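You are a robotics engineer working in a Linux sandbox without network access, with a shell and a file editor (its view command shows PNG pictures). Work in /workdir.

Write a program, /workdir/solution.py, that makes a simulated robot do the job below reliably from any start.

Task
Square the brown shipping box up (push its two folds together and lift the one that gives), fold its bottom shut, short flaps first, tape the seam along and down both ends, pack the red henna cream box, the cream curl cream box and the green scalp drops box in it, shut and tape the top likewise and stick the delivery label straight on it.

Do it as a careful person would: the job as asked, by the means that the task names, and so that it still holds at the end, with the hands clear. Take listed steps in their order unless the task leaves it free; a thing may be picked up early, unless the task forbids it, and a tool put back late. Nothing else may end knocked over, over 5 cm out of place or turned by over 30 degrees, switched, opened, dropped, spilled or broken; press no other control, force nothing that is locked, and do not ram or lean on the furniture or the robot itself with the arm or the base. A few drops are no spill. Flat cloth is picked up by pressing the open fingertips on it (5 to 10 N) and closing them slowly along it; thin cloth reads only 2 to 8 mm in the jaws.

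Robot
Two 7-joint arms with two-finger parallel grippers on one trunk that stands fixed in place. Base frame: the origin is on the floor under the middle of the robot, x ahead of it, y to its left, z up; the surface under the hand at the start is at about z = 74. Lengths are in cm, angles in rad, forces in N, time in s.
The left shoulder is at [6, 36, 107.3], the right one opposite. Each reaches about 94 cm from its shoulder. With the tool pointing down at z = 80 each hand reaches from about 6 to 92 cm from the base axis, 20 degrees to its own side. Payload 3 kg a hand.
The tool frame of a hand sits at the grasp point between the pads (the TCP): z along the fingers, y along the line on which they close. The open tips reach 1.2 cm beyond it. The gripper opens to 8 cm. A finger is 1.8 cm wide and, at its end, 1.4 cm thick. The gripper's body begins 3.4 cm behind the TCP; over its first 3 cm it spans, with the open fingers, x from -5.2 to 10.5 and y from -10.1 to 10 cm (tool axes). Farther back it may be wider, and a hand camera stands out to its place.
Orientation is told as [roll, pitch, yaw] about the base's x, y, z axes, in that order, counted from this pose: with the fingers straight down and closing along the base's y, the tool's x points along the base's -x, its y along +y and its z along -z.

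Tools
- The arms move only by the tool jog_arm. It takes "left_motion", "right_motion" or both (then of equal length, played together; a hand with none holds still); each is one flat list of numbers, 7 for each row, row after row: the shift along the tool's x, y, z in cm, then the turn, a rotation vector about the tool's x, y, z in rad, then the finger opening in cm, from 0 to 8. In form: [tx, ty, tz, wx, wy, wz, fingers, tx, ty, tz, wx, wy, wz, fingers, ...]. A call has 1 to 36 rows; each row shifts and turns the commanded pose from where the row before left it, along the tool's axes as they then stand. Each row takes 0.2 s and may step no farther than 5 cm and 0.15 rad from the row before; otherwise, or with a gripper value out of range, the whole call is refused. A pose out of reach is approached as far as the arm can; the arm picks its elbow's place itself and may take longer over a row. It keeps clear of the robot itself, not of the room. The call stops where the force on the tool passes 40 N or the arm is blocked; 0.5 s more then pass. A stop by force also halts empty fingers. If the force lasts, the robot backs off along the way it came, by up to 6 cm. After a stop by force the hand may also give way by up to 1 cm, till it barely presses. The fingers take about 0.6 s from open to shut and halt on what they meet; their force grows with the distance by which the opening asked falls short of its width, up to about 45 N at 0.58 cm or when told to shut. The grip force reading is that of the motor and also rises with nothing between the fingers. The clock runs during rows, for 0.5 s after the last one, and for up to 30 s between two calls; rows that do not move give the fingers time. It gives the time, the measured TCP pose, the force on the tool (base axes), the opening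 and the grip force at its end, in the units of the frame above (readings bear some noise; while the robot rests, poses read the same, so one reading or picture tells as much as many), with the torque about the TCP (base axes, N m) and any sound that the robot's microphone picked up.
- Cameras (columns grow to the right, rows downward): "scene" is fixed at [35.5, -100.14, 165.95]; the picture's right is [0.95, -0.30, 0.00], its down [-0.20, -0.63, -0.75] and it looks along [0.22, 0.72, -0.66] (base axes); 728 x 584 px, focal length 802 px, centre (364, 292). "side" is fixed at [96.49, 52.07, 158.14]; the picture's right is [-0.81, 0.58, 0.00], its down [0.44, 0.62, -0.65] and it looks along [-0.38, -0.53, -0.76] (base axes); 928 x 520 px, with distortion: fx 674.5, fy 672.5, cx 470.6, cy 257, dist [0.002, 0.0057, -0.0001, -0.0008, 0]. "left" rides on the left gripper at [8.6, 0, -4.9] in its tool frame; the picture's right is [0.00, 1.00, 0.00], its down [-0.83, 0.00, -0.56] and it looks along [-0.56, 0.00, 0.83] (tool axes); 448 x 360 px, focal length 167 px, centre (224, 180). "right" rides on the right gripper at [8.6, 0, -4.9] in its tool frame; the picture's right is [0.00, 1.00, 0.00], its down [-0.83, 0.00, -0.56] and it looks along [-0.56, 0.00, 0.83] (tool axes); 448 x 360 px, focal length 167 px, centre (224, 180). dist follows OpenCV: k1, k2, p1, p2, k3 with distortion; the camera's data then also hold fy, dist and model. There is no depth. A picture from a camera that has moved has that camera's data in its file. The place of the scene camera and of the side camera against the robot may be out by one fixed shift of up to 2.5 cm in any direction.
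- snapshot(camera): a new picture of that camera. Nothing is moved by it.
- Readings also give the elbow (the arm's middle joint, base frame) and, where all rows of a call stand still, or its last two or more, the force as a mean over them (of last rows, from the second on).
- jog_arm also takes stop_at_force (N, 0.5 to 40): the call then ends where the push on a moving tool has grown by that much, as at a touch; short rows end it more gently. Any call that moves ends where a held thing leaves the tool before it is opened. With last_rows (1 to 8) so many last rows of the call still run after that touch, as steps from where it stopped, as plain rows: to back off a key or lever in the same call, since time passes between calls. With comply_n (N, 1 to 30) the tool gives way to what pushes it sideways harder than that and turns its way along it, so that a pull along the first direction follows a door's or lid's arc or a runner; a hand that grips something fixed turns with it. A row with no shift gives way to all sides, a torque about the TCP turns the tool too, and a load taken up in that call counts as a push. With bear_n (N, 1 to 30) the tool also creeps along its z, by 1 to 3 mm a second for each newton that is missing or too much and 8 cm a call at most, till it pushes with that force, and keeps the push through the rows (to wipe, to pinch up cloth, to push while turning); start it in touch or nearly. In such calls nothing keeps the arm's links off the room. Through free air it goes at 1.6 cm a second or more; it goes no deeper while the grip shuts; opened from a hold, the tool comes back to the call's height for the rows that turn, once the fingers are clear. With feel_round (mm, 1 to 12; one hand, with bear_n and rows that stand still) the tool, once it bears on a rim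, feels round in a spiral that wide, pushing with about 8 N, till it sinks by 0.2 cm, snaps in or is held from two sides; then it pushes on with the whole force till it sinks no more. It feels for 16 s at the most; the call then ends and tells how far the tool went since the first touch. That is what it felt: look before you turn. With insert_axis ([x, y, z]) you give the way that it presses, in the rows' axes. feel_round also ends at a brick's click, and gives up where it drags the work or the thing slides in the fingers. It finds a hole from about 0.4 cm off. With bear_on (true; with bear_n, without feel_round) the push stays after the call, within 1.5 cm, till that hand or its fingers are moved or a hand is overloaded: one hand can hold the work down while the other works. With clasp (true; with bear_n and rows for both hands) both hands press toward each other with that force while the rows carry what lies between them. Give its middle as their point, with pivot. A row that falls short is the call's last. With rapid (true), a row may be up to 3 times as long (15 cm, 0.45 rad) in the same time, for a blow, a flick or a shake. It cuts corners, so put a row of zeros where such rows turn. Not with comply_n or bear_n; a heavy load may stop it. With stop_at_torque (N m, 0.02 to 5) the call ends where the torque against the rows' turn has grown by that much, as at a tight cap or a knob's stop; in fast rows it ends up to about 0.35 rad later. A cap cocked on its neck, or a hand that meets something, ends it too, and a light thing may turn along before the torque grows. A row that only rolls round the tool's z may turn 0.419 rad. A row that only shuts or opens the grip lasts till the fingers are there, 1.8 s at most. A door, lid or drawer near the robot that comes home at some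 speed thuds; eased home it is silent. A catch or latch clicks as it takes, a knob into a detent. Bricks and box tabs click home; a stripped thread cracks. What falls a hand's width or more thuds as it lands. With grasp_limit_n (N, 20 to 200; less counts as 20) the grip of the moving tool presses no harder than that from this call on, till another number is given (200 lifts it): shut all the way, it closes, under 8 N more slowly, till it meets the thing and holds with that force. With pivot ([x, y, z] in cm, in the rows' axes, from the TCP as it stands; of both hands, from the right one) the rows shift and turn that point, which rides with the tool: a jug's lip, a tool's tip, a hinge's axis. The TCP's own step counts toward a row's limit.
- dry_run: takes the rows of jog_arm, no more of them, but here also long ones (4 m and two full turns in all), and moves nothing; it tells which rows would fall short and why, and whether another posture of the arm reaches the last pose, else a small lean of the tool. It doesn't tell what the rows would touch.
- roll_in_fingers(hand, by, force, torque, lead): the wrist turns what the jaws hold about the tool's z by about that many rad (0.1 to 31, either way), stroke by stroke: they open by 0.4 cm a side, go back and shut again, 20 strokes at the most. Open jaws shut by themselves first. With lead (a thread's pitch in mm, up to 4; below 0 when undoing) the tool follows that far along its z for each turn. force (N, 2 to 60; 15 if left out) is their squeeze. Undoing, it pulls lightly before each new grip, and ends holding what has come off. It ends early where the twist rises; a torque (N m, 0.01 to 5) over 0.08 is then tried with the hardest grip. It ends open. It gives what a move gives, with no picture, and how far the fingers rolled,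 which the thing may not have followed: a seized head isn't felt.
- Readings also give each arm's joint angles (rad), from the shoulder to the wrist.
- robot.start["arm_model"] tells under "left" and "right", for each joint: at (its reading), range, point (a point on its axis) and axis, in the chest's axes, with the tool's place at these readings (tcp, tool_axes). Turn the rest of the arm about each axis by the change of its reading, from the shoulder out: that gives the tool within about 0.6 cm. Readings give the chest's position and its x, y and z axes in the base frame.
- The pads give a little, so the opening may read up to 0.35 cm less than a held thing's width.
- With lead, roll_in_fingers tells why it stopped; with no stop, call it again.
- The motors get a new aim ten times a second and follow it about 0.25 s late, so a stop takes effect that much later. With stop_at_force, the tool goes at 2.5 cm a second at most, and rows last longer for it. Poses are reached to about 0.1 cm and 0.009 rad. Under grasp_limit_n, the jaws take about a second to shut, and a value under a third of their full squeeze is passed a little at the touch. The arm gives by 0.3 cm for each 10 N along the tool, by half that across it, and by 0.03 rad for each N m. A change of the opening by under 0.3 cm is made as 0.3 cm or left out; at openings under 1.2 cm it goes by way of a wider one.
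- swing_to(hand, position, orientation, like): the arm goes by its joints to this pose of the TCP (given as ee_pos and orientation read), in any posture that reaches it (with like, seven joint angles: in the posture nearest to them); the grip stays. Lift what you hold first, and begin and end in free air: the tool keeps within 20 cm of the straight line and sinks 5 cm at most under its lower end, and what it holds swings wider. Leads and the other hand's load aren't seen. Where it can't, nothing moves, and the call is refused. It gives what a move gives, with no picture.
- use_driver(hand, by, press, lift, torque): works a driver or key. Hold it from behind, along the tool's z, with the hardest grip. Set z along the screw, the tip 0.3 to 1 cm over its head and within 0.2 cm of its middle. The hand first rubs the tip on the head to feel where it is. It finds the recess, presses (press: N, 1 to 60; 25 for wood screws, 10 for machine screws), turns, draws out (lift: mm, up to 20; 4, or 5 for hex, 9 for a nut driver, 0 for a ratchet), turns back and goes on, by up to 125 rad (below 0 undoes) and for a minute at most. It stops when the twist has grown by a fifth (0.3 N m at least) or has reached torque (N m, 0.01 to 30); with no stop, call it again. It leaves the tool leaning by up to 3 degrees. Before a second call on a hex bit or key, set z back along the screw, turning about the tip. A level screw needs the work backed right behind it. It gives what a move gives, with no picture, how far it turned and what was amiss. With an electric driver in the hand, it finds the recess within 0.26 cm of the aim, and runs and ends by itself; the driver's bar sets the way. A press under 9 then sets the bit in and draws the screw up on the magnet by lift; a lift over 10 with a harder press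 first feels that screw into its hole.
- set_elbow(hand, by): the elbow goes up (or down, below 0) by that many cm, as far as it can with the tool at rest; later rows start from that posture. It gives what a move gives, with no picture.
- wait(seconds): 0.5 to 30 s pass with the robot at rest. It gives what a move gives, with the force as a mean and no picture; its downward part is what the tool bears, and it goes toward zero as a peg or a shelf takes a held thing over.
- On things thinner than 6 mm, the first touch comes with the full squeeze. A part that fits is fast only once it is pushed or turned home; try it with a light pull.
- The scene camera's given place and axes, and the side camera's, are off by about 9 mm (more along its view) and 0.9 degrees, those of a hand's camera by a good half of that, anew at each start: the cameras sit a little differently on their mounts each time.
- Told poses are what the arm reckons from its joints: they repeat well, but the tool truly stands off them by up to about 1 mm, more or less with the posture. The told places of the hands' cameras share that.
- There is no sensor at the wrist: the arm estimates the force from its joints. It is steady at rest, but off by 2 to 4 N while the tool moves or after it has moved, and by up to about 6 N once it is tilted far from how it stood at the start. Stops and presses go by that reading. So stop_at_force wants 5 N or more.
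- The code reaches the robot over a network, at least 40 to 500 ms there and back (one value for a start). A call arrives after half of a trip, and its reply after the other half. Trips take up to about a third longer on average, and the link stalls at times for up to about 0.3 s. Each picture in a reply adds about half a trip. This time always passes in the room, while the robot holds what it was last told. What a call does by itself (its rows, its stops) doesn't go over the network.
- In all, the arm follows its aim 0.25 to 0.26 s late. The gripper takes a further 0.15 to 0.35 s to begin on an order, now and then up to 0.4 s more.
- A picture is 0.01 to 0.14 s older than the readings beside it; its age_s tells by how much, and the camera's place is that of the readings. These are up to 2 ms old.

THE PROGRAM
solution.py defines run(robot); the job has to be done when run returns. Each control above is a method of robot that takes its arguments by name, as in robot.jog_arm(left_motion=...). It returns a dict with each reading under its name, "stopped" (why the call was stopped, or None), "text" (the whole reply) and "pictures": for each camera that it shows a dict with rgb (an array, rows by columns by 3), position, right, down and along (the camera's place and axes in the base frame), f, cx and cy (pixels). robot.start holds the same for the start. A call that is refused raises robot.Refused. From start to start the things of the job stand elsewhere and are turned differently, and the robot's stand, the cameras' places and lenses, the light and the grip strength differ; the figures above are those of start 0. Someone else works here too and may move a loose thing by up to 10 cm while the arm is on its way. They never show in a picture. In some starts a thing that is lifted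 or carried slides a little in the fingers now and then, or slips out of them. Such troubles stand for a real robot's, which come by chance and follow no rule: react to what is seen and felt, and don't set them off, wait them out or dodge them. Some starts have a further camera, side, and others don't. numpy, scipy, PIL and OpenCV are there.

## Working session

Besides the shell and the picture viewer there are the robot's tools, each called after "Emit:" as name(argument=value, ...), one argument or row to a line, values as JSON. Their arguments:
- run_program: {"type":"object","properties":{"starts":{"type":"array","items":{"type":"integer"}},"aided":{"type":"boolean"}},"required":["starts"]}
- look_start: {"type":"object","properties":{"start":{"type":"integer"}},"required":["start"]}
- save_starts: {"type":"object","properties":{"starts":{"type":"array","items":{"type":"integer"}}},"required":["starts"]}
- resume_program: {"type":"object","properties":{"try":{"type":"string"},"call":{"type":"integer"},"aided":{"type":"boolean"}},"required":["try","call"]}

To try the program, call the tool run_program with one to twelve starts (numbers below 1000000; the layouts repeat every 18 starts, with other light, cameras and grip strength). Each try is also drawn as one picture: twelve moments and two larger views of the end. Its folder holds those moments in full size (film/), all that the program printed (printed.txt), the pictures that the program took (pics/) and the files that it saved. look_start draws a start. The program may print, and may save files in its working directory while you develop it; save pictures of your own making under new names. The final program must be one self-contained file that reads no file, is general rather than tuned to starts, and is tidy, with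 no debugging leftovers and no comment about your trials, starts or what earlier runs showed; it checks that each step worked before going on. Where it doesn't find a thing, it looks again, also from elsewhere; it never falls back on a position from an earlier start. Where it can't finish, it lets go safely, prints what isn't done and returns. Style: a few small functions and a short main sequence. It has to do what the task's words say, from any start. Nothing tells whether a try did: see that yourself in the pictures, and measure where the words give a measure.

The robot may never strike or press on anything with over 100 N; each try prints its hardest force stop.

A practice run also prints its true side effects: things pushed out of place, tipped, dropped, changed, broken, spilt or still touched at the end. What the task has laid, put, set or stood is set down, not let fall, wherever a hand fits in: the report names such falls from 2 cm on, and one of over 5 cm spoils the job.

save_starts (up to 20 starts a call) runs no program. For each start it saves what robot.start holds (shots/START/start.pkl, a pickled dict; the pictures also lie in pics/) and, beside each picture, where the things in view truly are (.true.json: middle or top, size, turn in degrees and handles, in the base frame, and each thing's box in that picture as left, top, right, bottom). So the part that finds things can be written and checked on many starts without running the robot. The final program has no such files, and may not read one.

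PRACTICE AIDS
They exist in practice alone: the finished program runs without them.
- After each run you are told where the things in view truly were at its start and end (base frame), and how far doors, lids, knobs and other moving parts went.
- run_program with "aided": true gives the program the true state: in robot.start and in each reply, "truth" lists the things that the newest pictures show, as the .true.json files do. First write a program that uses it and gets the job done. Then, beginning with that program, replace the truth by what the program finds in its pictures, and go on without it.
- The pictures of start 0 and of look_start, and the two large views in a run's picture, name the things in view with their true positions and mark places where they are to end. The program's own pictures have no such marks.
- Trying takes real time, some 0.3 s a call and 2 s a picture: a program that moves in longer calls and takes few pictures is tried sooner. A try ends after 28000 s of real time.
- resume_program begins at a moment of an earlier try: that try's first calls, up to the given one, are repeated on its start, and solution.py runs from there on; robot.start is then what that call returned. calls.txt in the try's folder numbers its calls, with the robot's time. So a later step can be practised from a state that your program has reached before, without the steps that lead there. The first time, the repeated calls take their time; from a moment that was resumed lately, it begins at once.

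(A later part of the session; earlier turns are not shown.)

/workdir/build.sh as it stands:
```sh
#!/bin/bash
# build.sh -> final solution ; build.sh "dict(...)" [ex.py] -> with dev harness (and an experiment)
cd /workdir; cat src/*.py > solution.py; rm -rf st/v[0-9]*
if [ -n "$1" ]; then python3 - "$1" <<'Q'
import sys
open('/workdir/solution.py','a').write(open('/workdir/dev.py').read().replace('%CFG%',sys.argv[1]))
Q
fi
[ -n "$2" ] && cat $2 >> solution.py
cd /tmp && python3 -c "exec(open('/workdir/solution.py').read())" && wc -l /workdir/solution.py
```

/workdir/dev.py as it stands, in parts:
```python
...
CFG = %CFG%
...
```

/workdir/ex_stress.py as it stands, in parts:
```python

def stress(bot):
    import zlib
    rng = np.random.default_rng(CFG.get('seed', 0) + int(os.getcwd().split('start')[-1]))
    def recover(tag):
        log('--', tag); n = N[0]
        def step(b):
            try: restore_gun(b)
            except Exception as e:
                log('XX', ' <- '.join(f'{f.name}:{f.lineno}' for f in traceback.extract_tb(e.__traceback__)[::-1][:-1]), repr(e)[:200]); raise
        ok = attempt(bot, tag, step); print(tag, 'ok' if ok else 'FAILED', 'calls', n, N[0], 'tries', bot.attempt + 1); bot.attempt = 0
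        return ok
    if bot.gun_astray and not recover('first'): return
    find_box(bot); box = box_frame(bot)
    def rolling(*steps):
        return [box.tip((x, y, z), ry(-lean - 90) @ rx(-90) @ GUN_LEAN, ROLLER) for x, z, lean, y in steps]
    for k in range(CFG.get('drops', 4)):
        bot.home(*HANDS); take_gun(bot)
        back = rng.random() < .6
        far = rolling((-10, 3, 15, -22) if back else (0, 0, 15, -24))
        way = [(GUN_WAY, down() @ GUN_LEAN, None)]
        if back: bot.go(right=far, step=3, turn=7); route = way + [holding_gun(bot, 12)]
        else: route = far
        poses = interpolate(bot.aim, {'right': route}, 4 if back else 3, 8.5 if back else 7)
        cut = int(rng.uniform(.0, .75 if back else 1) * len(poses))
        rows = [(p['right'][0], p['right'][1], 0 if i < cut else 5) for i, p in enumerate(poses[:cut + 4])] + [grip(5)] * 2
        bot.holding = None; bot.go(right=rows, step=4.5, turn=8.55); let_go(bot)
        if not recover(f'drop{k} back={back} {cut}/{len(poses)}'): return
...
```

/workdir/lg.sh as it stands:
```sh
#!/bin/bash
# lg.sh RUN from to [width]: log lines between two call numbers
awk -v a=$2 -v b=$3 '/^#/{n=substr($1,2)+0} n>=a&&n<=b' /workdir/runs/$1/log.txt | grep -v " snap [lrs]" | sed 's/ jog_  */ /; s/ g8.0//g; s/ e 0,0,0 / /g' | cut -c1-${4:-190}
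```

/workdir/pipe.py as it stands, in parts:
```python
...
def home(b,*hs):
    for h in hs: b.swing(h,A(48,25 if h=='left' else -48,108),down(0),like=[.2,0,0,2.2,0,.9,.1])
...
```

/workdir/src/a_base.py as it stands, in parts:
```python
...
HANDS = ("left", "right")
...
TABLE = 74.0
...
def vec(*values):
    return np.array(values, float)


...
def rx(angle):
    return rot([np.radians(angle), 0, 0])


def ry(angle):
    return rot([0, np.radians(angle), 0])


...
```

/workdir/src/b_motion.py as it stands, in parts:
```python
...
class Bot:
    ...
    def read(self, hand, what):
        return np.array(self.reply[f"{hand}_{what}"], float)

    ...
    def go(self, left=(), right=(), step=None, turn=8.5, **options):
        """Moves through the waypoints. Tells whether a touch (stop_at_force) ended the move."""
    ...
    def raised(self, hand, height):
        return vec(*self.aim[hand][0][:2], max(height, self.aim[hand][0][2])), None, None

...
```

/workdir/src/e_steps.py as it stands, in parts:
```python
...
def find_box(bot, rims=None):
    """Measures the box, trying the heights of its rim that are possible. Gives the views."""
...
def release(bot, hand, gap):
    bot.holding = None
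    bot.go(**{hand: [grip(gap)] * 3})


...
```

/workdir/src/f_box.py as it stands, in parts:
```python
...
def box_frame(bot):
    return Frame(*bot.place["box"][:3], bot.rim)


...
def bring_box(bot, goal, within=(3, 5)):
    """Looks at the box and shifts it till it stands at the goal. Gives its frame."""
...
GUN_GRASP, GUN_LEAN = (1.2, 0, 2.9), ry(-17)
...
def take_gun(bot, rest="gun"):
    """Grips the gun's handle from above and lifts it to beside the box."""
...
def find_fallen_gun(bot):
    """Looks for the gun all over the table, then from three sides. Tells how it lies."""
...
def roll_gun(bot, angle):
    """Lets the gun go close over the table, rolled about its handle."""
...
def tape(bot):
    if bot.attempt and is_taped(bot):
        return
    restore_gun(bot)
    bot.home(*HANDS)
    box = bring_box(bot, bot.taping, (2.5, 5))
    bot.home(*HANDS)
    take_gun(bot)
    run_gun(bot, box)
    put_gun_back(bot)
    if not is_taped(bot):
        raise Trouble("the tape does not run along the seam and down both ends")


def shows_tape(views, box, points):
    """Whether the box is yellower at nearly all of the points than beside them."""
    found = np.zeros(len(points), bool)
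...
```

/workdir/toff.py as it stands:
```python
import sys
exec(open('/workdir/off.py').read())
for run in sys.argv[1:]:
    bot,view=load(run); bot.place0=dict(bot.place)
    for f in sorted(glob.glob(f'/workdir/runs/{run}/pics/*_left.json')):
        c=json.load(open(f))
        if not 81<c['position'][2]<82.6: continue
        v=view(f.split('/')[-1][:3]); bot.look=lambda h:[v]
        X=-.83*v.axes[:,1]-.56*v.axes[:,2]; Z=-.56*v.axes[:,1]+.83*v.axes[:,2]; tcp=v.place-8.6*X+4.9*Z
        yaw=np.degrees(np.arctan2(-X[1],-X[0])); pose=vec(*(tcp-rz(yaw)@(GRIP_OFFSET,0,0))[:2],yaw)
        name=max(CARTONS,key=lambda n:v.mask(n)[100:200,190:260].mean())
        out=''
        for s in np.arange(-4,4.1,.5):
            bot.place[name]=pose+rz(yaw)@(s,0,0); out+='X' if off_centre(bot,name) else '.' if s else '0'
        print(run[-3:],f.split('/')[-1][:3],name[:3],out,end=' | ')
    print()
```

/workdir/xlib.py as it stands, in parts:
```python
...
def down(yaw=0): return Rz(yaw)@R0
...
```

View /workdir/proof.png

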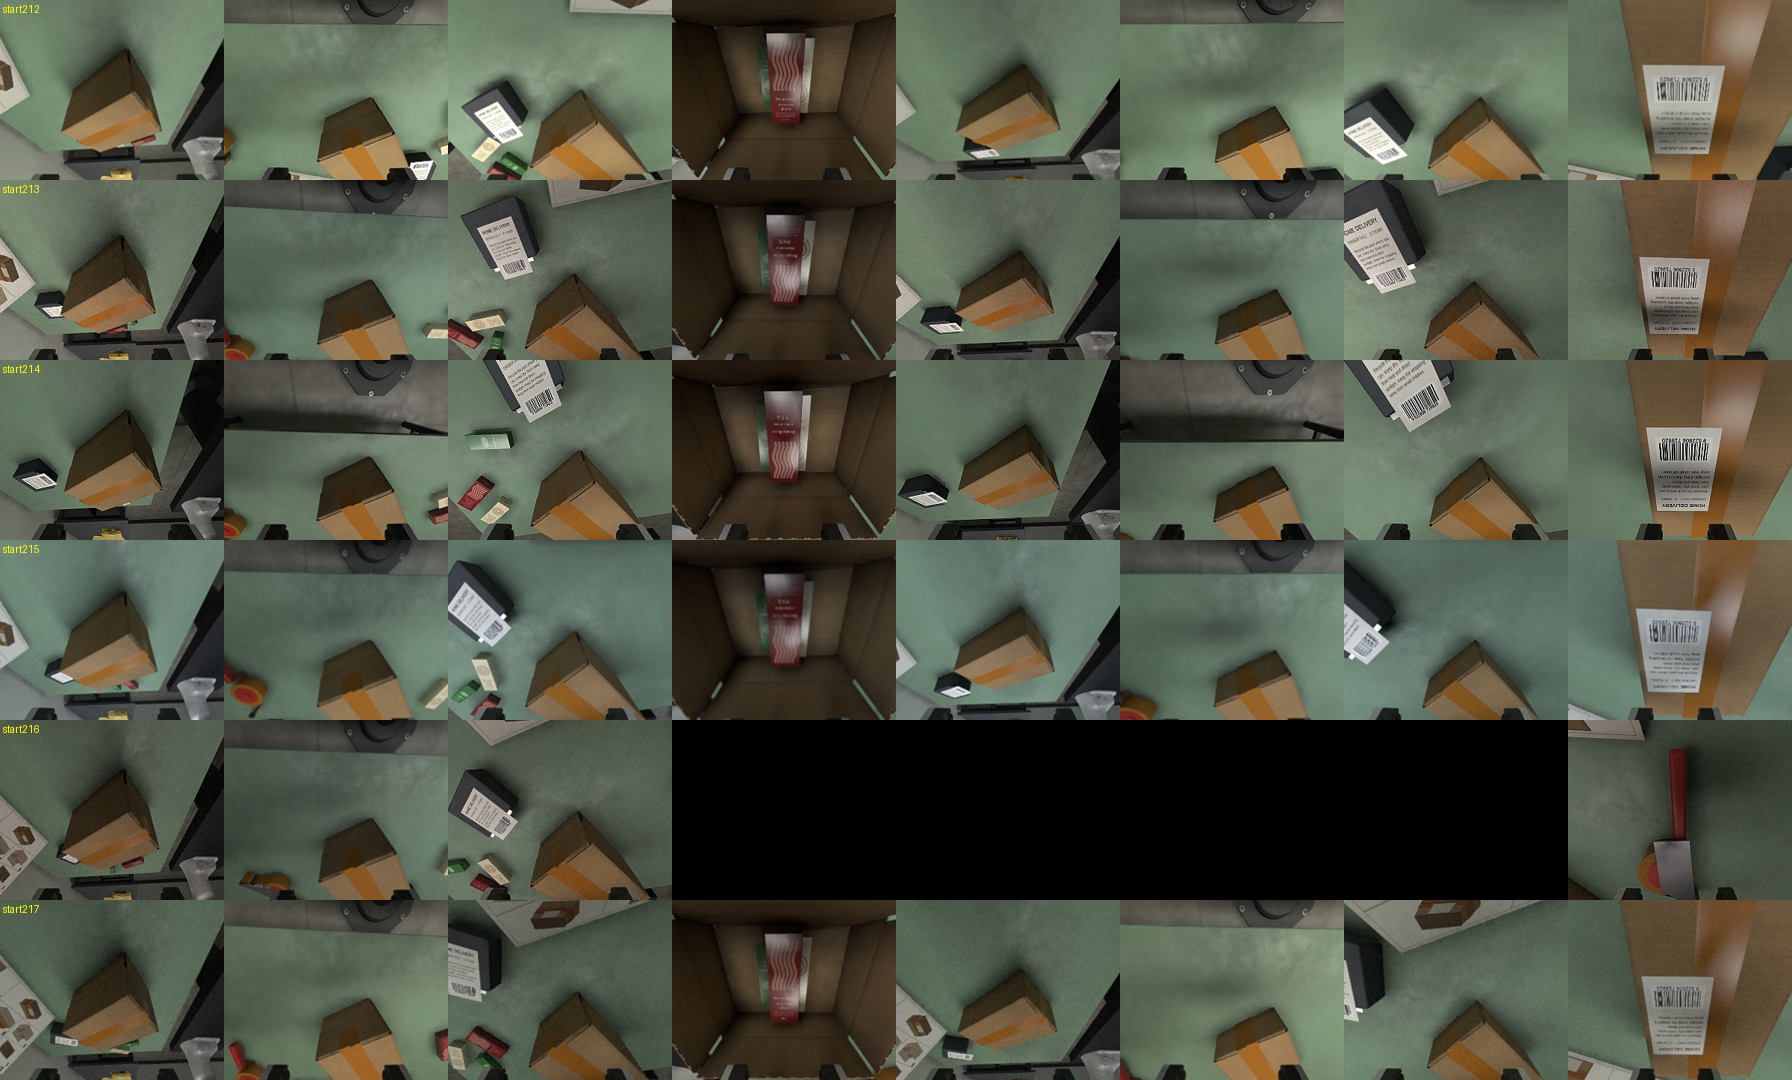

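```bash
cd /workdir; ./build.sh "dict(last=6, src='107', drops=5, seed=1, at=(6,776,'bot.place.pop(\"flat\"); bot.place[\"box\"]=vec(53.3,-14.2,32,0,90,90,90,90); bot.rim=ON_FLAPS; bot.gun_astray=True; bot.place[\"red\"]=vec(46.2,25,30)'))" ex.py; sed -n 774,778p runs/109_start216/calls.txt
```

```text
1604 /workdir/solution.py
774 1708.8 s jog_arm
775 1711.1 s jog_arm
776 1715.2 s jog_arm
777 1720.0 s jog_arm
778 1720.4 s snapshot
```

Emit:
resume_program(
  try="109_start216",
  call=776,
  aided=true,
)

```text
start 216: the program ran to its end; ended at 3074 s after 598 calls; force stops 4, the hardest at 57 N; side effects: none; picture: runs/110_start216/film.png
truly, at the start (base frame, cm): brown shipping box middle [58.4, -13.1, 74.2], turned -175.0 degrees; red henna cream box middle [56.9, 7.8, 75.8], turned -102.0 degrees; brown shipping box inside top [58.0, -8.7, 82.8], turned -175.0 degrees; cream curl cream box middle [54.7, 16.6, 75.9], turned -81.0 degrees; green scalp drops box middle [60.2, 32.4, 75.8], turned 177.0 degrees; delivery label middle [75.4, 3.5, 81.5], turned -58.0 degrees; brown shipping box back top flap middle [42.2, -23.8, 75.2], turned to 0.0 degrees (shut 90.0, open 0.0); brown shipping box back wall middle [41.5, -14.5, 75.2], turned to 178.0 degrees (shut 90.0, open 0.0); brown shipping box front top flap middle [59.2, -22.5, 74.2], turned to 0.0 degrees (shut 90.0, open 0.0); brown shipping box left top flap middle [62.6, -21.8, 74.9], turned to 0.0 degrees (shut 90.0, open 0.0); brown shipping box back bottom flap middle [40.7, -5.1, 75.2], turned to 0.0 degrees (shut 90.0, open 0.0); brown shipping box left wall middle [61.9, -12.8, 74.9], turned to 2.0 degrees (shut 90.0, open 0.0); brown shipping box right bottom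 flap middle [37.2, -5.8, 74.5], turned to -0.0 degrees (shut 90.0, open 0.0); brown shipping box front bottom flap middle [57.6, -3.8, 74.2], turned to 0.0 degrees (shut 90.0, open 0.0); brown shipping box left bottom flap middle [61.2, -3.9, 74.9], turned to 0.0 degrees (shut 90.0, open 0.0)
truly, at the end (base frame, cm): brown shipping box middle [57.0, -22.9, 87.6], turned 27.0 degrees; red henna cream box middle [46.2, 25.0, 75.8], turned 120.0 degrees; brown shipping box inside top [53.1, -15.1, 92.1], turned 27.0 degrees; cream curl cream box middle [54.7, 16.6, 75.9], turned -81.0 degrees; green scalp drops box middle [60.2, 32.4, 75.8], turned 177.0 degrees; delivery label middle [75.4, 3.5, 81.5], turned -58.0 degrees; red tape gun middle [66.8, -59.2, 76.9], turned 1.0 degrees; brown shipping box back bottom flap middle [51.7, -10.9, 92.7], turned to 90.4 degrees (shut 90.0, open 0.0); brown shipping box back wall middle [49.7, -7.1, 87.6], turned to 92.3 degrees (shut 90.0, open 0.0); brown shipping box right bottom flap middle [60.4, -11.3, 91.7], turned to 98.1 degrees (shut 90.0, open 0.0); brown shipping box right wall middle [64.2, -9.5, 87.6], turned to 87.7 degrees (shut 90.0, open 0.0); brown shipping box front bottom flap middle [55.1, -19.0, 92.7], turned to 90.4 degrees (shut 90.0, open 0.0); brown shipping box back top flap middle [49.8, -7.2, 78.3], turned to 1.6 degrees (shut 90.0, open 0.0); brown shipping box left bottom flap middle [46.4, -18.7, 91.8], turned to 96.8 degrees (shut 90.0, open 0.0); brown shipping box right top flap middle [64.3, -9.5, 78.7], turned to 0.0 degrees (shut 90.0, open 0.0); label feeder middle [77.6, 4.8, 77.7], turned -58.0 degrees
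truly, parts that move: brown shipping box back top flap turns from 90 (shut) to 0 (open) degrees: 0 at the start, 0 to 1.6 on the way, 1.6 at the end; brown shipping box back wall turns from 90 (shut) to 0 (open) degrees: 178 at the start, 92.3 to 178 on the way, 92.3 at the end; brown shipping box front top flap turns from 90 (shut) to 0 (open) degrees: 0 at the start, 0 to 2.2 on the way, 0.9 at the end; brown shipping box left top flap turns from 90 (shut) to 0 (open) degrees: 0 at the start, 0 to 0 on the way, 0 at the end; brown shipping box back bottom flap turns from 90 (shut) to 0 (open) degrees: 0 at the start, 0 to 90.5 on the way, 90.4 at the end; brown shipping box left wall turns from 90 (shut) to 0 (open) degrees: 2 at the start, 2 to 87.7 on the way, 87.7 at the end; brown shipping box right bottom flap turns from 90 (shut) to 0 (open) degrees: -0 at the start, -0 to 98.3 on the way, 98.1 at the end; brown shipping box front bottom flap turns from 90 (shut) to 0 (open) degrees: 0 at the start, 0 to 90.4 on the way, 90.4 at the end
first ok calls 776 813 tries 1
Trouble with drop0 back=False 10/15: the tape gun was not gripped
drop0 back=False 10/15 ok calls 835 991 tries 2
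drop1 back=False 9/15 ok calls 1009 1127 tries 1
drop2 back=True 11/17 ok calls 1146 1183 tries 1
drop3 back=False 10/15 ok calls 1201 1319 tries 1
drop4 back=False 0/15 ok calls 1337 1374 tries 1
done 1374 3073.1
```

```bash
cd /workdir && grep -n "limit\|XX\|^--\|blocked\|reach\|hardest" runs/110_start216/log.txt | cut -c1-230; grep "take_gun:.*g[0-9.]*/\|roll_gun.* H " runs/110_start216/log.txt | grep -o "^#[0-9]* [a-z_]*\|H .*" | paste - - 2>/dev/null | head -0; awk '/^-- drop0/,/XX/' runs/110_start216/log.txt | grep -v "snap\|tour\|q0.[0-3]" | cut -c1-170 | head -60
```

```text
3:-- first
95:-- drop0 back=False 10/15
251:XX take_gun:1149 <- restore_gun:1206 Trouble('the tape gun was not gripped')
414:-- drop1 back=False 9/15
652:-- drop2 back=True 11/17
739:-- drop3 back=False 10/15
976:-- drop4 back=False 0/15
-- drop0 back=False 10/15
    fit gun upside down 74.9,-19.7,-97.9 q0.40  t0.2
#851 find_fallen_gun:1172 jog_  |r 71.8,-20.5,103.9 e 0,0.1,-0.1 F -1,1,-2 g8.0
#853 find_fallen_gun:1172 jog_  |r 71.7,-26.6,103.9 e -0.1,0.1,-0.1 F -1,2,-2 g8.0
#855 find_fallen_gun:1172 jog_  |r 77.8,-25.5,103.9 e 0,0.1,-0.1 F -1,1,-1 g8.0
    fit gun upside down 75.6,-19.5,-98.1 q0.55  t0.1
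#857 close_in:783 jog_  |r 77.8,-25.6,103.9 e 0,0.1,-0.1 F -1,2,0 g8.0
#858 close_in:786 jog_  |r 71.7,-27.9,103.1 e -0.1,0.1,-0.1 F 0,2,0 g2.0
    fit gun upside down 76.4,-19.4,-98.8 q0.62  t0.0
#860 close_in:786 jog_  |r 72.3,-27.7,93.1 e -0.1,0.1,-0.1 F -1,1,-1 g2.0 || W=88 lb=97 rb=98 B 57.0,-22.9,87.6 y27 t90
    fit gun upside down 76.2,-19.3,-98.9 q0.60  t0.0
#862 slide:807 jog_  |r 72.1,-27.6,81.1 e -0.1,0.1,-0.1 F 0,1,0 g2.0
#863 slide:808 jog_  |r 72.1,-27.6,81.0 e -0.1,0.1,1.1 F 0,1,0 g2.0 !! stopped in row 7 (right hand): F changed by as much as was asked
#864 slide:810 jog_  |r 72.2,-27.7,81.0 e 0,0,0 F -4,0,11 g2.0
#865 slide:813 jog_  |r 77.1,-50.6,81.0 e 0.2,0,0 F 1,3,11 g2.0 || W=88 bt=2 lb=97 rb=98 B 57.0,-22.9,87.6 y27 t90
#866 slide:815 jog_  |r 76.8,-50.6,102.3 e -0.1,-0.1,-0.8 F 1,1,-1 g2.0
    fit gun upside down 77.0,-40.7,-67.6 q0.48  t0.0
    fit gun upside down 77.0,-40.7,-67.7 q0.48  t0.0
    fit gun upside down 77.0,-40.7,-67.6 q0.47  t0.0
#868 close_in:783 jog_  |r 76.9,-50.6,103.8 e 0,0,0 F 1,1,-1 g2.0
#869 close_in:786 jog_  |r 76.8,-40.3,103.9 e 0,0,0.1 F 1,-1,-1 g6.0
    fit gun upside down 77.2,-40.8,-70.1 q0.71  t0.0
#871 close_in:786 jog_  |r 77.0,-40.4,90.8 e 0,0,0 F 0,1,-2 g6.0
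    fit gun upside down 77.2,-40.4,-69.4 q0.93  t0.0
#873 take_gun:1142 jog_  |r 75.8,-36.9,88.3 e 0,-0.1,0 F 2,2,0 g4.5
#874 take_gun:1144 jog_  |r 76.9,-40.1,76.9 e -0.1,-0.1,0.1 F 2,4,1 g4.5
#875 take_gun:1146 jog_  |r 76.9,-40.1,77.0 e -0.1,0,0.2 F 1,3,1 g2.2/37
#876 take_gun:1151 jog_  |r 76.9,-40.0,104.1 e -0.1,0,0.1 F 1,2,-5 g2.2/36 T-0.06 H -5.23,-1.70,2.80 t158
#877 take_gun:1152 jog_  |r 58.0,-51.9,104.1 e 0,0.1,0.1 F 2,2,-5 g2.2/37 T-0.20 H -5.25,-1.75,2.83 t158
#878 roll_gun:1193 jog_  |r 48.0,-50.1,87.1 e 0,-0.1,0.1 F 3,-5,-5 g2.2/37 T0.17 H -5.25,-1.74,2.80 t100
#879 roll_gun:1194 jog_  |r 48.0,-50.1,83.2 e 0,-0.1,2.7 F 2,-4,-6 g2.2/37 T0.13 !! stopped in row 13 (right hand): F changed by as much as was asked H -5.29,-1.80,2.84 t
#880 roll_gun:1195 jog_  |r 48.0,-50.0,83.2 e 0,0,0 F 3,-4,-2 g8.0
#881 roll_gun:1196 jog_  |r 47.9,-48.0,108.0 e -0.1,0,0 F 0,1,-2 g8.0 || W=88 bt=2 lb=97 rb=98 B 57.0,-22.9,87.6 y27 t90
    fit gun on its back 48.1,-51.0,19.3 q0.50  t0.1
#897 find_fallen_gun:1172 jog_  |r 49.3,-46.6,104.0 e 0,0,0 F 2,2,-1 g8.0
#899 find_fallen_gun:1172 jog_  |r 49.2,-52.7,103.9 e 0,0,-0.1 F 0,2,-1 g8.0
#901 find_fallen_gun:1172 jog_  |r 55.3,-51.6,104.0 e 0,0,0 F -1,1,-1 g8.0
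#903 close_in:783 jog_  |r 55.3,-51.8,105.3 e -0.1,-0.1,0 F -1,1,-2 g8.0
#904 close_in:786 jog_  |r 47.3,-49.6,105.3 e -0.1,0,-0.1 F 1,0,-1 g6.0
    fit gun on its back 47.6,-50.8,18.2 q0.64  t0.0
#906 close_in:783 jog_  |r 47.3,-49.6,105.3 e -0.1,0,-0.1 F 1,1,-1 g6.0
#907 close_in:786 jog_  |r 47.2,-50.9,105.3 e 0,0,-0.1 F 0,2,-0 g6.0
    fit gun on its back 47.7,-50.5,16.2 q0.73  t0.0
#909 close_in:786 jog_  |r 47.2,-50.6,92.3 e -0.1,0,0 F 0,2,1 g6.0
    fit gun on its back 47.5,-50.5,14.6 q0.52  t0.0
    fit gun on its back 47.6,-50.9,19.6 q0.54  t0.0
    fit gun on its back 47.6,-50.9,19.6 q0.54  t0.0
#911 take_gun:1142 jog_  |r 42.0,-52.9,88.9 e 0,0,-0.1 F 2,0,-2 g6.0
#912 take_gun:1144 jog_  |r 47.2,-51.0,78.3 e -0.1,0,0 F 2,2,-0 g6.0
#913 take_gun:1146 jog_  |r 47.2,-51.1,78.3 e -0.1,0,0 F 0,2,3 g4.7/37
#914 take_gun:1148 jog_  |r 47.2,-51.1,78.3 e -0.1,0,0 F 2,2,-0 g6.0
XX take_gun:1149 <- restore_gun:1206 Trouble('the tape gun was not gripped')
```

```bash
cd /workdir && grep '!!' runs/110_start216/log.txt | grep -v "changed by as much" | cut -c1-260; echo; grep '!!' runs/110_start216/log.txt | grep "changed by as much" | awk '{print $1,$2,$9}' | tr '\n' ';'; echo; sed -n 3,94p runs/110_start216/log.txt | grep -v "snap\|tour\|q0.[0-3]" | cut -c1-150 | sed -n 4,22p
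```

```text
#830 stress:1602 jog_  |r 62.4,-38.0,110.9 e 0,0,0.1 F 1,-5,-0 g5.0 !! heard: thud
#1004 stress:1602 jog_  |r 62.1,-39.1,110.4 e 0,-0.1,0.2 F 0,-5,-1 g5.0 !! heard: thud
#1141 stress:1602 jog_  |r 60.8,-57.4,95.0 e -0.1,0,0 F 2,1,-1 g5.0 !! heard: thud || W=88 bt=2 lb=97 rb=98 B 57.0,-22.9,87.6 y27 t90
#1196 stress:1602 jog_  |r 62.5,-37.9,110.8 e 0.1,0.1,0.1 F 0,-6,-1 g5.0 !! heard: thud
#1332 stress:1602 jog_  |r 59.2,-48.0,106.1 e 0,0,0.1 F 0,-1,-2 g5.0 !! heard: thud

#863 slide:808 0,1,0;#879 roll_gun:1194 2,-4,-6;#952 roll_gun:1194 1,-2,-5;#1037 slide:808 0,0,2;#1053 roll_gun:1194 3,-3,-5;#1088 roll_gun:1194 2,-3,-6;#1229 slide:808 1,1,1;#1245 roll_gun:1194 1,-3,-5;#1280 roll_gun:1194 2,-2,-6;
#792 find_fallen_gun:1172 jog_  |r 53.5,-44.4,103.9 e 0.1,0,-0.1 F 1,3,0 g8.0
#794 find_fallen_gun:1172 jog_  |r 53.5,-50.5,103.9 e 0.1,0.1,-0.1 F -0,2,0 g8.0
#796 find_fallen_gun:1172 jog_  |r 59.5,-49.5,103.9 e 0.1,0.1,-0.1 F -1,1,-2 g8.0
    fit fallen gun 52.5,-49.4,28.4 q0.83  t0.1
#798 close_in:783 jog_  |r 59.5,-49.5,103.9 e 0.1,0,-0.1 F -2,1,-2 g8.0
#799 close_in:786 jog_  |r 53.7,-48.8,103.7 e 0.1,0,-0.2 F 2,1,-1 g6.0
    fit fallen gun 52.4,-49.4,28.4 q0.90  t0.0
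#801 close_in:786 jog_  |r 53.6,-48.8,90.8 e 0.2,0,-0.1 F 0,1,1 g6.0
    fit fallen gun 52.2,-49.5,28.3 q0.83  t0.0
#803 take_gun:1142 jog_  |r 50.3,-50.5,88.2 e 0.1,0.1,-0.1 F 2,2,0 g4.5
#804 take_gun:1144 jog_  |r 53.5,-48.8,76.8 e 0.2,0.1,-0.1 F 1,2,0 g4.5
#805 take_gun:1146 jog_  |r 53.5,-48.8,76.8 e 0.2,0.1,-0.1 F 0,3,3 g2.2/36
#806 take_gun:1151 jog_  |r 53.3,-48.9,104.0 e 0,0,0 F 1,2,-8 g2.2/37 T-0.03 H -4.22,1.73,0.01 t0
#807 take_gun:1152 jog_  |r 58.0,-52.0,104.0 e 0,0,0 F 0,3,-4 g2.2/37 T0.10 H -4.20,1.69,-0.01 t0
#808 put_gun_back:1156 jog_  |r 63.0,-61.0,89.0 e 0.2,0,0.1 F 1,2,-7 g2.2/38 T0.04 H -4.16,1.78,-0.05 t0
#809 put_gun_back:1157 jog_  |r 63.0,-60.9,78.5 e 0.2,0.1,0.1 F 1,3,-4 g2.2/37 T-0.08 H -4.18,1.73,0 t0
#810 put_gun_back:1158 jog_  |r 62.9,-61.0,76.9 e 0.1,0,0 F 2,3,-4 g2.2/37 T-0.20 H -4.24,1.74,-0.05 t0
#811 put_gun_back:1159 jog_  |r 62.9,-61.0,76.9 e 0.1,0,0 F 1,2,-1 g4.5
#812 put_gun_back:1160 jog_  |r 62.9,-61.0,95.9 e 0.1,0,-0.1 F 1,2,-1 g4.5
```

```bash
cd /workdir && python3 - <<'E'
s=open('ex_stress.py').read()
s=s.replace("    find_box(bot); box = box_frame(bot)\n","""    box = bring_box(bot, bot.taping, (2.5, 5))
    if CFG.get('odd'):
        bot.home(*HANDS); take_gun(bot); roll_gun(bot, 85)
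        if not recover('belly?'): return
        bot.home(*HANDS); take_gun(bot)
        ax = ry(50) @ rx(-85) @ down() @ GUN_LEAN
        bot.go(right=[(vec(45, -58, TABLE + 24), None, None), (vec(45, -58, TABLE + 18), ax, None)], step=2.5)
        bot.go(right=[(vec(45, -58, TABLE + 11), None, None)], stop_at_force=6); release(bot, 'right', 6)
        bot.go(right=[(bot.aim["right"][0] - 6 * ax[:, 2], None, None), bot.raised('right', 112)], step=2); bot.home('right')
        if not recover('nose?'): return
""")
s=s.replace("def stress(bot):","_ffg = find_fallen_gun\ndef find_fallen_gun(bot):\n    r = _ffg(bot); print(r.split()[-1][:4], end=' '); return r\ndef stress(bot):")
open('ex_stress.py','w').write(s)
E
./build.sh "dict(last=5, drops=3, seed=2, odd=1)" ex_stress.py
```

```text
1616 /workdir/solution.py
```

Emit:
run_program(
  starts=[13,74,166],
  aided=true,
)

```text
start 13: the program ran to its end; ended at 1112 s after 602 calls; force stops 2, the hardest at 40 N; side effects: none; picture: runs/111_start13/film.png
truly, at the start (base frame, cm): brown shipping box middle [59.2, -21.8, 74.2], turned -1.0 degrees; red henna cream box middle [48.0, 1.5, 75.8], turned 91.0 degrees; brown shipping box inside top [59.1, -26.3, 82.8], turned -1.0 degrees; cream curl cream box middle [72.3, 10.1, 75.9], turned -93.0 degrees; green scalp drops box middle [49.9, 19.4, 75.8], turned -23.0 degrees; delivery label middle [68.7, -0.5, 81.5], turned -88.0 degrees; brown shipping box left wall middle [55.7, -21.8, 74.9], turned to 2.0 degrees (shut 90.0, open 0.0); brown shipping box left bottom flap middle [55.6, -30.8, 74.9], turned to 0.0 degrees (shut 90.0, open 0.0); brown shipping box front bottom flap middle [59.1, -31.2, 74.2], turned to 0.0 degrees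 (shut 90.0, open 0.0); brown shipping box left top flap middle [55.8, -12.8, 74.9], turned to 0.0 degrees (shut 90.0, open 0.0); brown shipping box front top flap middle [59.3, -12.5, 74.2], turned to 0.0 degrees (shut 90.0, open 0.0); brown shipping box back wall middle [76.2, -22.0, 75.2], turned to 178.0 degrees (shut 90.0, open 0.0); brown shipping box back bottom flap middle [76.1, -31.4, 75.2], turned to 0.0 degrees (shut 90.0, open 0.0); brown shipping box back top flap middle [76.3, -12.7, 75.2], turned to 0.0 degrees (shut 90.0, open 0.0); label feeder middle [71.3, -0.4, 77.7], turned -88.0 degrees; brown shipping box right bottom flap middle [79.6, -31.1, 74.5], turned to -0.0 degrees (shut 90.0, open 0.0)
truly, at the end (base frame, cm): brown shipping box middle [60.4, -29.4, 87.6], turned 30.0 degrees; red henna cream box middle [60.9, 18.8, 75.8], turned -30.0 degrees; cream curl cream box middle [72.3, 10.1, 75.9], turned -93.0 degrees; green scalp drops box middle [49.9, 19.4, 75.8], turned -23.0 degrees; delivery label middle [68.7, -0.5, 81.5], turned -88.0 degrees; brown shipping box front bottom flap middle [58.8, -26.6, 95.6], turned to 48.5 degrees (shut 90.0, open 0.0); brown shipping box left bottom flap middle [49.6, -25.8, 91.8], turned to 96.4 degrees (shut 90.0, open 0.0); brown shipping box left wall middle [45.8, -27.7, 87.6], turned to 87.7 degrees (shut 90.0, open 0.0); red tape gun middle [67.7, -49.2, 81.7], turned -142.0 degrees; brown shipping box back bottom flap middle [54.0, -16.8, 95.6], turned to 48.2 degrees (shut 90.0, open 0.0); brown shipping box left top flap middle [45.8, -27.7, 78.7], turned to 0.0 degrees (shut 90.0, open 0.0); brown shipping box front top flap middle [60.4, -29.3, 78.3], turned to 1.0 degrees (shut 90.0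, open 0.0); brown shipping box right bottom flap middle [63.2, -17.7, 91.8], turned to 96.4 degrees (shut 90.0, open 0.0); brown shipping box back wall middle [52.4, -14.0, 87.6], turned to 92.3 degrees (shut 90.0, open 0.0); brown shipping box right wall middle [67.0, -15.7, 87.6], turned to 87.7 degrees (shut 90.0, open 0.0)
truly, parts that move: brown shipping box left wall turns from 90 (shut) to 0 (open) degrees: 2 at the start, 2 to 100 on the way, 87.7 at the end; brown shipping box left bottom flap turns from 90 (shut) to 0 (open) degrees: 0 at the start, 0 to 145.3 on the way, 96.4 at the end; brown shipping box front bottom flap turns from 90 (shut) to 0 (open) degrees: 0 at the start, -4.3 to 87.3 on the way, 48.5 at the end; brown shipping box left top flap turns from 90 (shut) to 0 (open) degrees: 0 at the start, 0 to 0 on the way, 0 at the end; brown shipping box front top flap turns from 90 (shut) to 0 (open) degrees: 0 at the start, 0 to 1.4 on the way, 1 at the end; brown shipping box back wall turns from 90 (shut) to 0 (open) degrees: 178 at the start, 80 to 178 on the way, 92.3 at the end; brown shipping box back bottom flap turns from 90 (shut) to 0 (open) degrees: 0 at the start, -7.8 to 86.8 on the way, 48.2 at the end; brown shipping box back top flap turns from 90 (shut) to 0 (open) degrees: 0 at the start, 0 to 1 on the way, 0.7 at the end
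step 5 call 135 Trouble with taping the bottom: a pose is out of reach
gun belly? ok calls 169 206 tries 1
nose gun nose? ok calls 223 295 tries 1
back Trouble with drop0 back=False 12/15: the gun on its back is not where it was
back Trouble with drop0 back=False 12/15: the gun on its back is not where it was
back Trouble with drop0 back=False 12/15: the gun on its back is not where it was
back Trouble with drop0 back=False 12/15: the gun on its back is not where it was
back Trouble with drop0 back=False 12/15: stopped in row 1 (right hand): the force on the tool passed its limit at 40 N (the readings are from after the stop); the commanded pose is now the measured one
back Trouble with drop0 back=False 12/15: stopped in row 17 (right hand): the force on the tool passed its limit at 40 N (the readings are from after the stop); the commanded pose is now the measured one
back Trouble with drop0 back=False 12/15: the gun on its back is not where it was
back Trouble with drop0 back=False 12/15: the gun on its back is not where it was
drop0 back=False 12/15 FAILED calls 313 602 tries 8
done 602 1112.3

start 74: the program ran to its end; ended at 2135 s after 1104 calls; force stops 1, the hardest at 47 N; side effects: none; picture: runs/111_start74/film.png
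truly, at the start (base frame, cm): brown shipping box middle [70.6, -16.3, 74.2], turned -79.0 degrees; red henna cream box middle [55.9, 2.2, 75.8], turned -84.0 degrees; brown shipping box inside top [66.2, -17.2, 82.8], turned -79.0 degrees; cream curl cream box middle [44.5, 21.7, 75.9], turned -123.0 degrees; green scalp drops box middle [70.7, 22.1, 75.8], turned 92.0 degrees; delivery label middle [80.2, 10.6, 81.5], turned -77.0 degrees; brown shipping box front bottom flap middle [61.4, -18.1, 74.2], turned to 0.0 degrees (shut 90.0, open 0.0); brown shipping box left bottom flap middle [61.1, -14.6, 74.9], turned to 0.0 degrees (shut 90.0, open 0.0); brown shipping box back bottom flap middle [64.5, -34.8, 75.2], turned to 0.0 degrees (shut 90.0, open 0.0); brown shipping box left wall middle [69.9, -12.9, 74.9], turned to 2.0 degrees (shut 90.0, open 0.0); brown shipping box right bottom flap middle [65.6, -38.1, 74.5], turned to -0.0 degrees (shut 90.0, open 0.0); brown shipping box back wall middle [73.8, -33.0, 75.2], turned to 178.0 degrees (shut 90.0, open 0.0); brown shipping box right wall middle [74.4, -36.5, 74.5], turned to 2.0 degrees (shut 90.0, open 0.0); brown shipping box left top flap middle [78.7, -11.2, 74.9], turned to 0.0 degrees (shut 90.0, open 0.0); brown shipping box front top flap middle [79.8, -14.6, 74.2], turned to 0.0 degrees (shut 90.0, open 0.0); red tape gun middle [53.6, -48.6, 76.9], turned -14.0 degrees
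truly, at the end (base frame, cm): brown shipping box middle [57.6, -14.0, 87.6], turned 45.0 degrees; red henna cream box middle [44.3, 32.5, 75.8], turned -90.0 degrees; brown shipping box inside top [51.5, -7.9, 92.1], turned 45.0 degrees; cream curl cream box middle [58.1, 26.5, 75.9], turned 180.0 degrees; green scalp drops box middle [70.7, 22.1, 75.8], turned 92.0 degrees; delivery label middle [80.2, 10.6, 81.5], turned -77.0 degrees; brown shipping box right bottom flap middle [57.1, -1.9, 91.9], turned to 96.1 degrees (shut 90.0, open 0.0); brown shipping box back bottom flap middle [48.1, -3.6, 95.6], turned to 48.8 degrees (shut 90.0, open 0.0); brown shipping box right wall middle [60.3, 1.0, 87.6], turned to 87.7 degrees (shut 90.0, open 0.0); red tape gun middle [52.8, -49.4, 76.9], turned -13.0 degrees; brown shipping box back wall middle [45.8, -1.3, 87.6], turned to 92.3 degrees (shut 90.0, open 0.0); brown shipping box front bottom flap middle [55.3, -11.7, 95.5], turned to 49.3 degrees (shut 90.0, open 0.0); brown shipping box left bottom flap middle [46.3, -13.4, 91.9], turned to 95.5 degrees (shut 90.0, open 0.0); brown shipping box right top flap middle [60.3, 1.0, 78.7], turned to -0.0 degrees (shut 90.0, open 0.0); brown shipping box back top flap middle [45.8, -1.4, 78.3], turned to 1.3 degrees (shut 90.0, open 0.0); brown shipping box left wall middle [43.1, -16.3, 87.6], turned to 87.7 degrees (shut 90.0, open 0.0)
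truly, parts that move: brown shipping box front bottom flap turns from 90 (shut) to 0 (open) degrees: 0 at the start, -4.6 to 88.5 on the way, 49.3 at the end; brown shipping box left bottom flap turns from 90 (shut) to 0 (open) degrees: 0 at the start, 0 to 147.9 on the way, 95.5 at the end; brown shipping box back bottom flap turns from 90 (shut) to 0 (open) degrees: 0 at the start, -7.4 to 87.4 on the way, 48.8 at the end; brown shipping box left wall turns from 90 (shut) to 0 (open) degrees: 2 at the start, 2 to 99.7 on the way, 87.7 at the end; brown shipping box right bottom flap turns from 90 (shut) to 0 (open) degrees: -0 at the start, -0 to 147 on the way, 96.1 at the end; brown shipping box back wall turns from 90 (shut) to 0 (open) degrees: 178 at the start, 80.3 to 178 on the way, 92.3 at the end; brown shipping box right wall turns from 90 (shut) to 0 (open) degrees: 2 at the start, 2 to 99.7 on the way, 87.7 at the end; brown shipping box left top flap turns from 90 (shut) to 0 (open) degrees: 0 at the start, 0 to 0 on the way, 0 at the end
gun belly? ok calls 162 199 tries 1
nose Trouble with nose?: the gun slipped out of the hand
down back Trouble with nose?: the gun slipped out of the hand
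gun nose? ok calls 216 359 tries 3
back Trouble with drop0 back=False 14/15: the gun on its back is not where it was
back Trouble with drop0 back=False 14/15: a pose is out of reach
back Trouble with drop0 back=False 14/15: the gun on its back is not where it was
nose Trouble with drop0 back=False 14/15: a pose is out of reach
nose Trouble with drop0 back=False 14/15: the gun on its nose does not stay in its place
nose Trouble with drop0 back=False 14/15: the gun on its nose does not stay in its place
nose gun drop0 back=False 14/15 ok calls 377 720 tries 7
down nose Trouble with drop1 back=False 10/15: the gun slipped out of the hand
back gun drop1 back=False 10/15 ok calls 738 891 tries 2
down Trouble with drop2 back=True 3/17: stopped in row 22 (left hand): the force on the tool passed its limit at 47 N (the readings are from after the stop) (hand on the other arm); the commanded pose is now the measured one
down back gun Trouble with drop2 back=True 3/17: the gun slipped out of the hand
gun drop2 back=True 3/17 ok calls 910 1104 tries 3
done 1104 2134.6

start 166: the program ran to its end; ended at 2022 s after 858 calls; force stops 0; side effects: none; picture: runs/111_start166/film.png
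truly, at the start (base frame, cm): brown shipping box middle [52.5, -19.5, 74.2], turned -83.0 degrees; red henna cream box middle [68.3, -2.9, 75.8], turned -109.0 degrees; brown shipping box inside top [48.1, -20.1, 82.8], turned -83.0 degrees; cream curl cream box middle [67.8, 8.6, 75.9], turned -68.0 degrees; green scalp drops box middle [67.1, 22.6, 75.8], turned -128.0 degrees; delivery label middle [82.6, -3.8, 81.5], turned -72.0 degrees; brown shipping box front bottom flap middle [43.2, -20.7, 74.2], turned to 0.0 degrees (shut 90.0, open 0.0); brown shipping box back bottom flap middle [45.4, -37.5, 75.2], turned to 0.0 degrees (shut 90.0, open 0.0); brown shipping box left bottom flap middle [43.2, -17.1, 74.9], turned to 0.0 degrees (shut 90.0, open 0.0); brown shipping box back wall middle [54.7, -36.4, 75.2], turned to 178.0 degrees (shut 90.0, open 0.0); brown shipping box left wall middle [52.1, -16.0, 74.9], turned to 2.0 degrees (shut 90.0, open 0.0); brown shipping box right bottom flap middle [46.2, -41.0, 74.5], turned to -0.0 degrees (shut 90.0, open 0.0); brown shipping box right wall middle [55.1, -39.9, 74.5], turned to 2.0 degrees (shut 90.0, open 0.0); brown shipping box front top flap middle [61.8, -18.3, 74.2], turned to 0.0 degrees (shut 90.0, open 0.0); brown shipping box left top flap middle [61.0, -14.9, 74.9], turned to 0.0 degrees (shut 90.0, open 0.0); brown shipping box back top flap middle [64.0, -35.2, 75.2], turned to 0.0 degrees (shut 90.0, open 0.0)
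truly, at the end (base frame, cm): brown shipping box middle [56.8, -22.6, 87.6], turned 26.0 degrees; red henna cream box middle [46.2, 31.0, 75.8], turned 120.0 degrees; cream curl cream box middle [51.9, 19.0, 75.9], turned 30.0 degrees; green scalp drops box middle [67.1, 22.6, 75.8], turned -128.0 degrees; delivery label middle [82.6, -3.8, 81.5], turned -72.0 degrees; brown shipping box front bottom flap middle [55.4, -19.7, 95.6], turned to 48.7 degrees (shut 90.0, open 0.0); brown shipping box left bottom flap middle [46.2, -18.3, 91.9], turned to 96.0 degrees (shut 90.0, open 0.0); brown shipping box left wall middle [42.3, -20.0, 87.6], turned to 87.7 degrees (shut 90.0, open 0.0); brown shipping box back bottom flap middle [51.1, -9.6, 95.6], turned to 48.4 degrees (shut 90.0, open 0.0); brown shipping box back wall middle [49.7, -6.7, 87.6], turned to 92.3 degrees (shut 90.0, open 0.0); red tape gun middle [70.4, -30.2, 81.7], turned -129.0 degrees; brown shipping box front top flap middle [56.8, -22.5, 78.3], turned to 0.9 degrees (shut 90.0, open 0.0); brown shipping box left top flap middle [42.3, -20.0, 78.7], turned to 0.0 degrees (shut 90.0, open 0.0); brown shipping box right bottom flap middle [60.3, -11.0, 91.9], turned to 96.3 degrees (shut 90.0, open 0.0); brown shipping box right wall middle [64.2, -9.2, 87.6], turned to 87.7 degrees (shut 90.0, open 0.0); brown shipping box back top flap middle [49.7, -6.8, 78.3], turned to 1.0 degrees (shut 90.0, open 0.0)
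truly, parts that move: brown shipping box front bottom flap turns from 90 (shut) to 0 (open) degrees: 0 at the start, -4.3 to 86.1 on the way, 48.7 at the end; brown shipping box back bottom flap turns from 90 (shut) to 0 (open) degrees: 0 at the start, -7.7 to 85.6 on the way, 48.4 at the end; brown shipping box left bottom flap turns from 90 (shut) to 0 (open) degrees: 0 at the start, 0 to 145.2 on the way, 96 at the end; brown shipping box back wall turns from 90 (shut) to 0 (open) degrees: 178 at the start, 80.5 to 178 on the way, 92.3 at the end; brown shipping box left wall turns from 90 (shut) to 0 (open) degrees: 2 at the start, 2 to 99.5 on the way, 87.7 at the end; brown shipping box right bottom flap turns from 90 (shut) to 0 (open) degrees: -0 at the start, -0 to 144.1 on the way, 96.3 at the end; brown shipping box right wall turns from 90 (shut) to 0 (open) degrees: 2 at the start, 2 to 99.5 on the way, 87.7 at the end; brown shipping box front top flap turns from 90 (shut) to 0 (open) degrees: 0 at the start, -0.1 to 0.9 on the way, 0.9 at the end
gun Trouble with belly?: the gun slipped out of the hand
down back gun belly? ok calls 160 313 tries 2
nose gun nose? ok calls 330 402 tries 1
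back Trouble with drop0 back=True 0/18: the gun slipped out of the hand
back Trouble with drop0 back=True 0/18: the gun on its back is not where it was
nose Trouble with drop0 back=True 0/18: the gun on its nose is not where it was
nose gun drop0 back=True 0/18 ok calls 421 621 tries 4
back Trouble with drop1 back=False 12/15: the gun on its back is not where it was
Trouble with drop1 back=False 12/15: the tape gun was not found
Trouble with drop1 back=False 12/15: the tape gun was not found
Trouble with drop1 back=False 12/15: the tape gun was not found
Trouble with drop1 back=False 12/15: the tape gun was not found
Trouble with drop1 back=False 12/15: the tape gun was not found
Trouble with drop1 back=False 12/15: the tape gun was not found
Trouble with drop1 back=False 12/15: the tape gun was not found
drop1 back=False 12/15 FAILED calls 639 858 tries 8
done 858 2021.6
```

```bash
cd /workdir && cp -r src bak/src_111; ./lg.sh 111_start13 314 380 140 | grep -v "tour\|q0.[0-3]\|let_go\|find_fallen" | head -32; grep -B3 -A1 "other arm" runs/111_start74/log.txt | cut -c1-200;  ./lg.sh 111_start166 655 680 140 | grep -v "tour\|q0.[0-2]\|let_go\|find_fallen" | head -14; grep "^#\(3[3-4][0-9]\).*snap" runs/111_start13/log.txt | grep -v tour | tr '\n' ' ';  grep "^#\(6[5-9][0-9]\).*snap" runs/111_start166/log.txt | grep -v tour | tr '\n' ' '
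```

```text
    fit gun on its back 82.5,-32.1,-148.6 q0.59  t0.1
    fit gun on its back 82.3,-32.1,-148.4 q0.74  t0.0
    fit gun on its nose 71.0,-39.0,28.1 q0.42  t0.1
    fit gun on its belly 81.8,-32.2,-147.1 q0.53  t0.1
#335 close_in:783 |r 82.7,-36.2,108.6 e 0.1,0,0 F 0,2,1
#336 close_in:786 |r 74.5,-37.1,108.7 e 0,0,0.1 F 0,1,1 g2.0 || W=88 bb=48 fb=48 lb=96 rb=96 B 60.5,-29.4,87.6 y30 t90
    fit gun on its back 82.3,-32.0,-148.2 q0.80  t0.0
#338 close_in:786 |r 74.5,-37.0,98.6 F -1,2,2 g2.0
    fit gun on its back 82.4,-32.0,-148.4 q0.60  t0.0
#340 slide:807 |r 74.6,-37.0,86.6 F 0,1,2 g2.0
#341 slide:808 |r 74.6,-36.9,85.9 e 0.1,0,0.6 F 0,0,2 g2.0 !! stopped in row 17 (right hand): F changed by as much as was asked
#342 slide:810 |r 74.6,-36.9,85.9 F -4,0,11 g2.0
#343 slide:813 |r 57.1,-42.4,83.5 e 0,0,-2.5 F -0,3,2 g2.0
#344 slide:815 |r 57.1,-42.5,105.5 e 0,-0.1,-2.5 F -2,2,2 g2.0
XX find:734 <- slide:817 <- free_gun:1187 <- restore_gun:1205 Trouble('the gun on its back is not where it was')
    fit gun on its back 83.1,-32.7,-152.1 q0.52  t0.2
    fit gun on its back 82.7,-32.4,-150.0 q0.67  t0.1
    fit gun on its nose 78.2,-35.2,-151.8 q0.41  t0.1
    fit gun on its nose 71.3,-39.1,27.3 q0.42  t0.1
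    fit gun on its belly 82.0,-32.6,-148.7 q0.46  t0.1
#372 close_in:783 |r 83.1,-36.8,108.9 e 0,-0.2,0.3 F 0,3,1
#373 close_in:786 |r 74.8,-37.3,108.8 e 0,-0.1,0.2 F 0,3,0 g2.0 || W=88 bb=48 fb=48 lb=96 rb=96 B 60.5,-29.4,87.6 y30 t90
    fit gun on its back 82.8,-32.5,-151.1 q0.69  t0.0
#375 close_in:786 |r 74.8,-37.3,98.8 e 0,-0.1,0.2 F 0,2,1 g2.0
    fit gun on its back 82.9,-32.5,-151.3 q0.68  t0.0
#377 slide:807 |r 74.9,-37.2,86.8 e 0.1,-0.1,0.2 F -1,2,0 g2.0
#378 slide:808 |r 75.0,-37.2,86.0 e 0.1,-0.1,0.7 F 0,2,0 g2.0 !! stopped in row 20 (right hand): F changed by as much as was asked
#379 slide:810 |r 75.1,-37.2,86.0 e 0.1,0.1,0 F 1,3,9 g2.0
#380 slide:813 |r 55.5,-42.4,83.5 e -0.1,0.1,-2.5 F -1,2,1 g2.0
    fit gun upside down 61.8,-33.8,-57.3 q0.11  t0.1
    fit gun upside down 57.7,-17.9,120.3 q0.52  t0.0
#945 close_in:783 jog_  |r 64.2,-33.9,103.1 e 0,0,-0.1 F 3,0,3 g2.0
#946 close_in:786 jog_  |r 56.8,-10.7,103.0 e 1.2,-1.9,-0.2 F 0,2,2 g2.0 !! stopped in row 22 (left hand): F passed its limit at 47 N (the readings are from after the stop) (hand on the other arm)
XX go:163 <- close_in:786 <- slide:806 <- free_gun:1187 <- restore_gun:1205 Trouble('stopped in row 22 (left hand): the force on the tool passed its limit at 47 N (the readings are from after the stop
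#947 let_go:1403 jog_  |l 55.6,9.0,103.8 e 0,0.1,0.1 F 0,1,1 g8.0 |r 56.9,-10.8,103.0 e 0.1,-0.1,0.1 F 0,2,2 g3.2
    fit gun on its back 77.5,-15.4,-98.3 q0.63  t0.1
    fit gun on its nose 75.3,-28.5,75.9 q0.32  t0.1
    fit gun on its belly 77.9,-16.1,-100.1 q0.36  t0.1
#661 close_in:783 |r 80.5,-21.4,108.6 e -0.1,0,0 F -2,0,-3
#662 close_in:786 |r 76.3,-24.6,108.7 e 0,0,0.1 F -2,0,-1 g2.0
    fit gun on its back 77.5,-15.3,-98.3 q0.51  t0.0
    fit gun on its back 77.5,-15.3,-98.2 q0.51  t0.0
    fit gun on its back 77.8,-22.0,-90.3 q0.37  t0.0
    fit gun on its back 77.5,-15.3,-98.3 q0.51  t0.0
#664 close_in:786 |r 76.3,-24.6,98.6 e 0,-0.1,0 F -1,3,-0 g2.0
    fit gun on its back 77.6,-15.3,-98.5 q0.70  t0.0
#666 slide:807 |r 76.3,-24.6,86.6 e 0,-0.1,0 F -2,0,-2 g2.0 || W=88 bb=48 fb=49 rb=96 B 56.8,-22.6,87.6 y26 t90
#667 slide:808 |r 76.3,-24.6,85.9 e 0,-0.1,0.6 F -1,0,-1 g2.0 !! stopped in row 16 (right hand): F changed by as much as was asked
#668 slide:810 |r 76.5,-24.6,85.9 e 0.1,0,0 F -4,0,10 g2.0
#330 find_fallen_gun:1173 snap right #332 find_fallen_gun:1173 snap right #334 find_fallen_gun:1173 snap right #337 close_in:787 snap right #339 close_in:787 snap right #345 slide:817 snap right #656 find_fallen_gun:1173 snap right #658 find_fallen_gun:1173 snap right #660 find_fallen_gun:1173 snap right #663 close_in:787 snap right #665 close_in:787 snap right #671 slide:817 snap right #693 find_fallen_gun:1173 snap right #695 find_fallen_gun:1173 snap right #697 find_fallen_gun:1173 snap right 
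```

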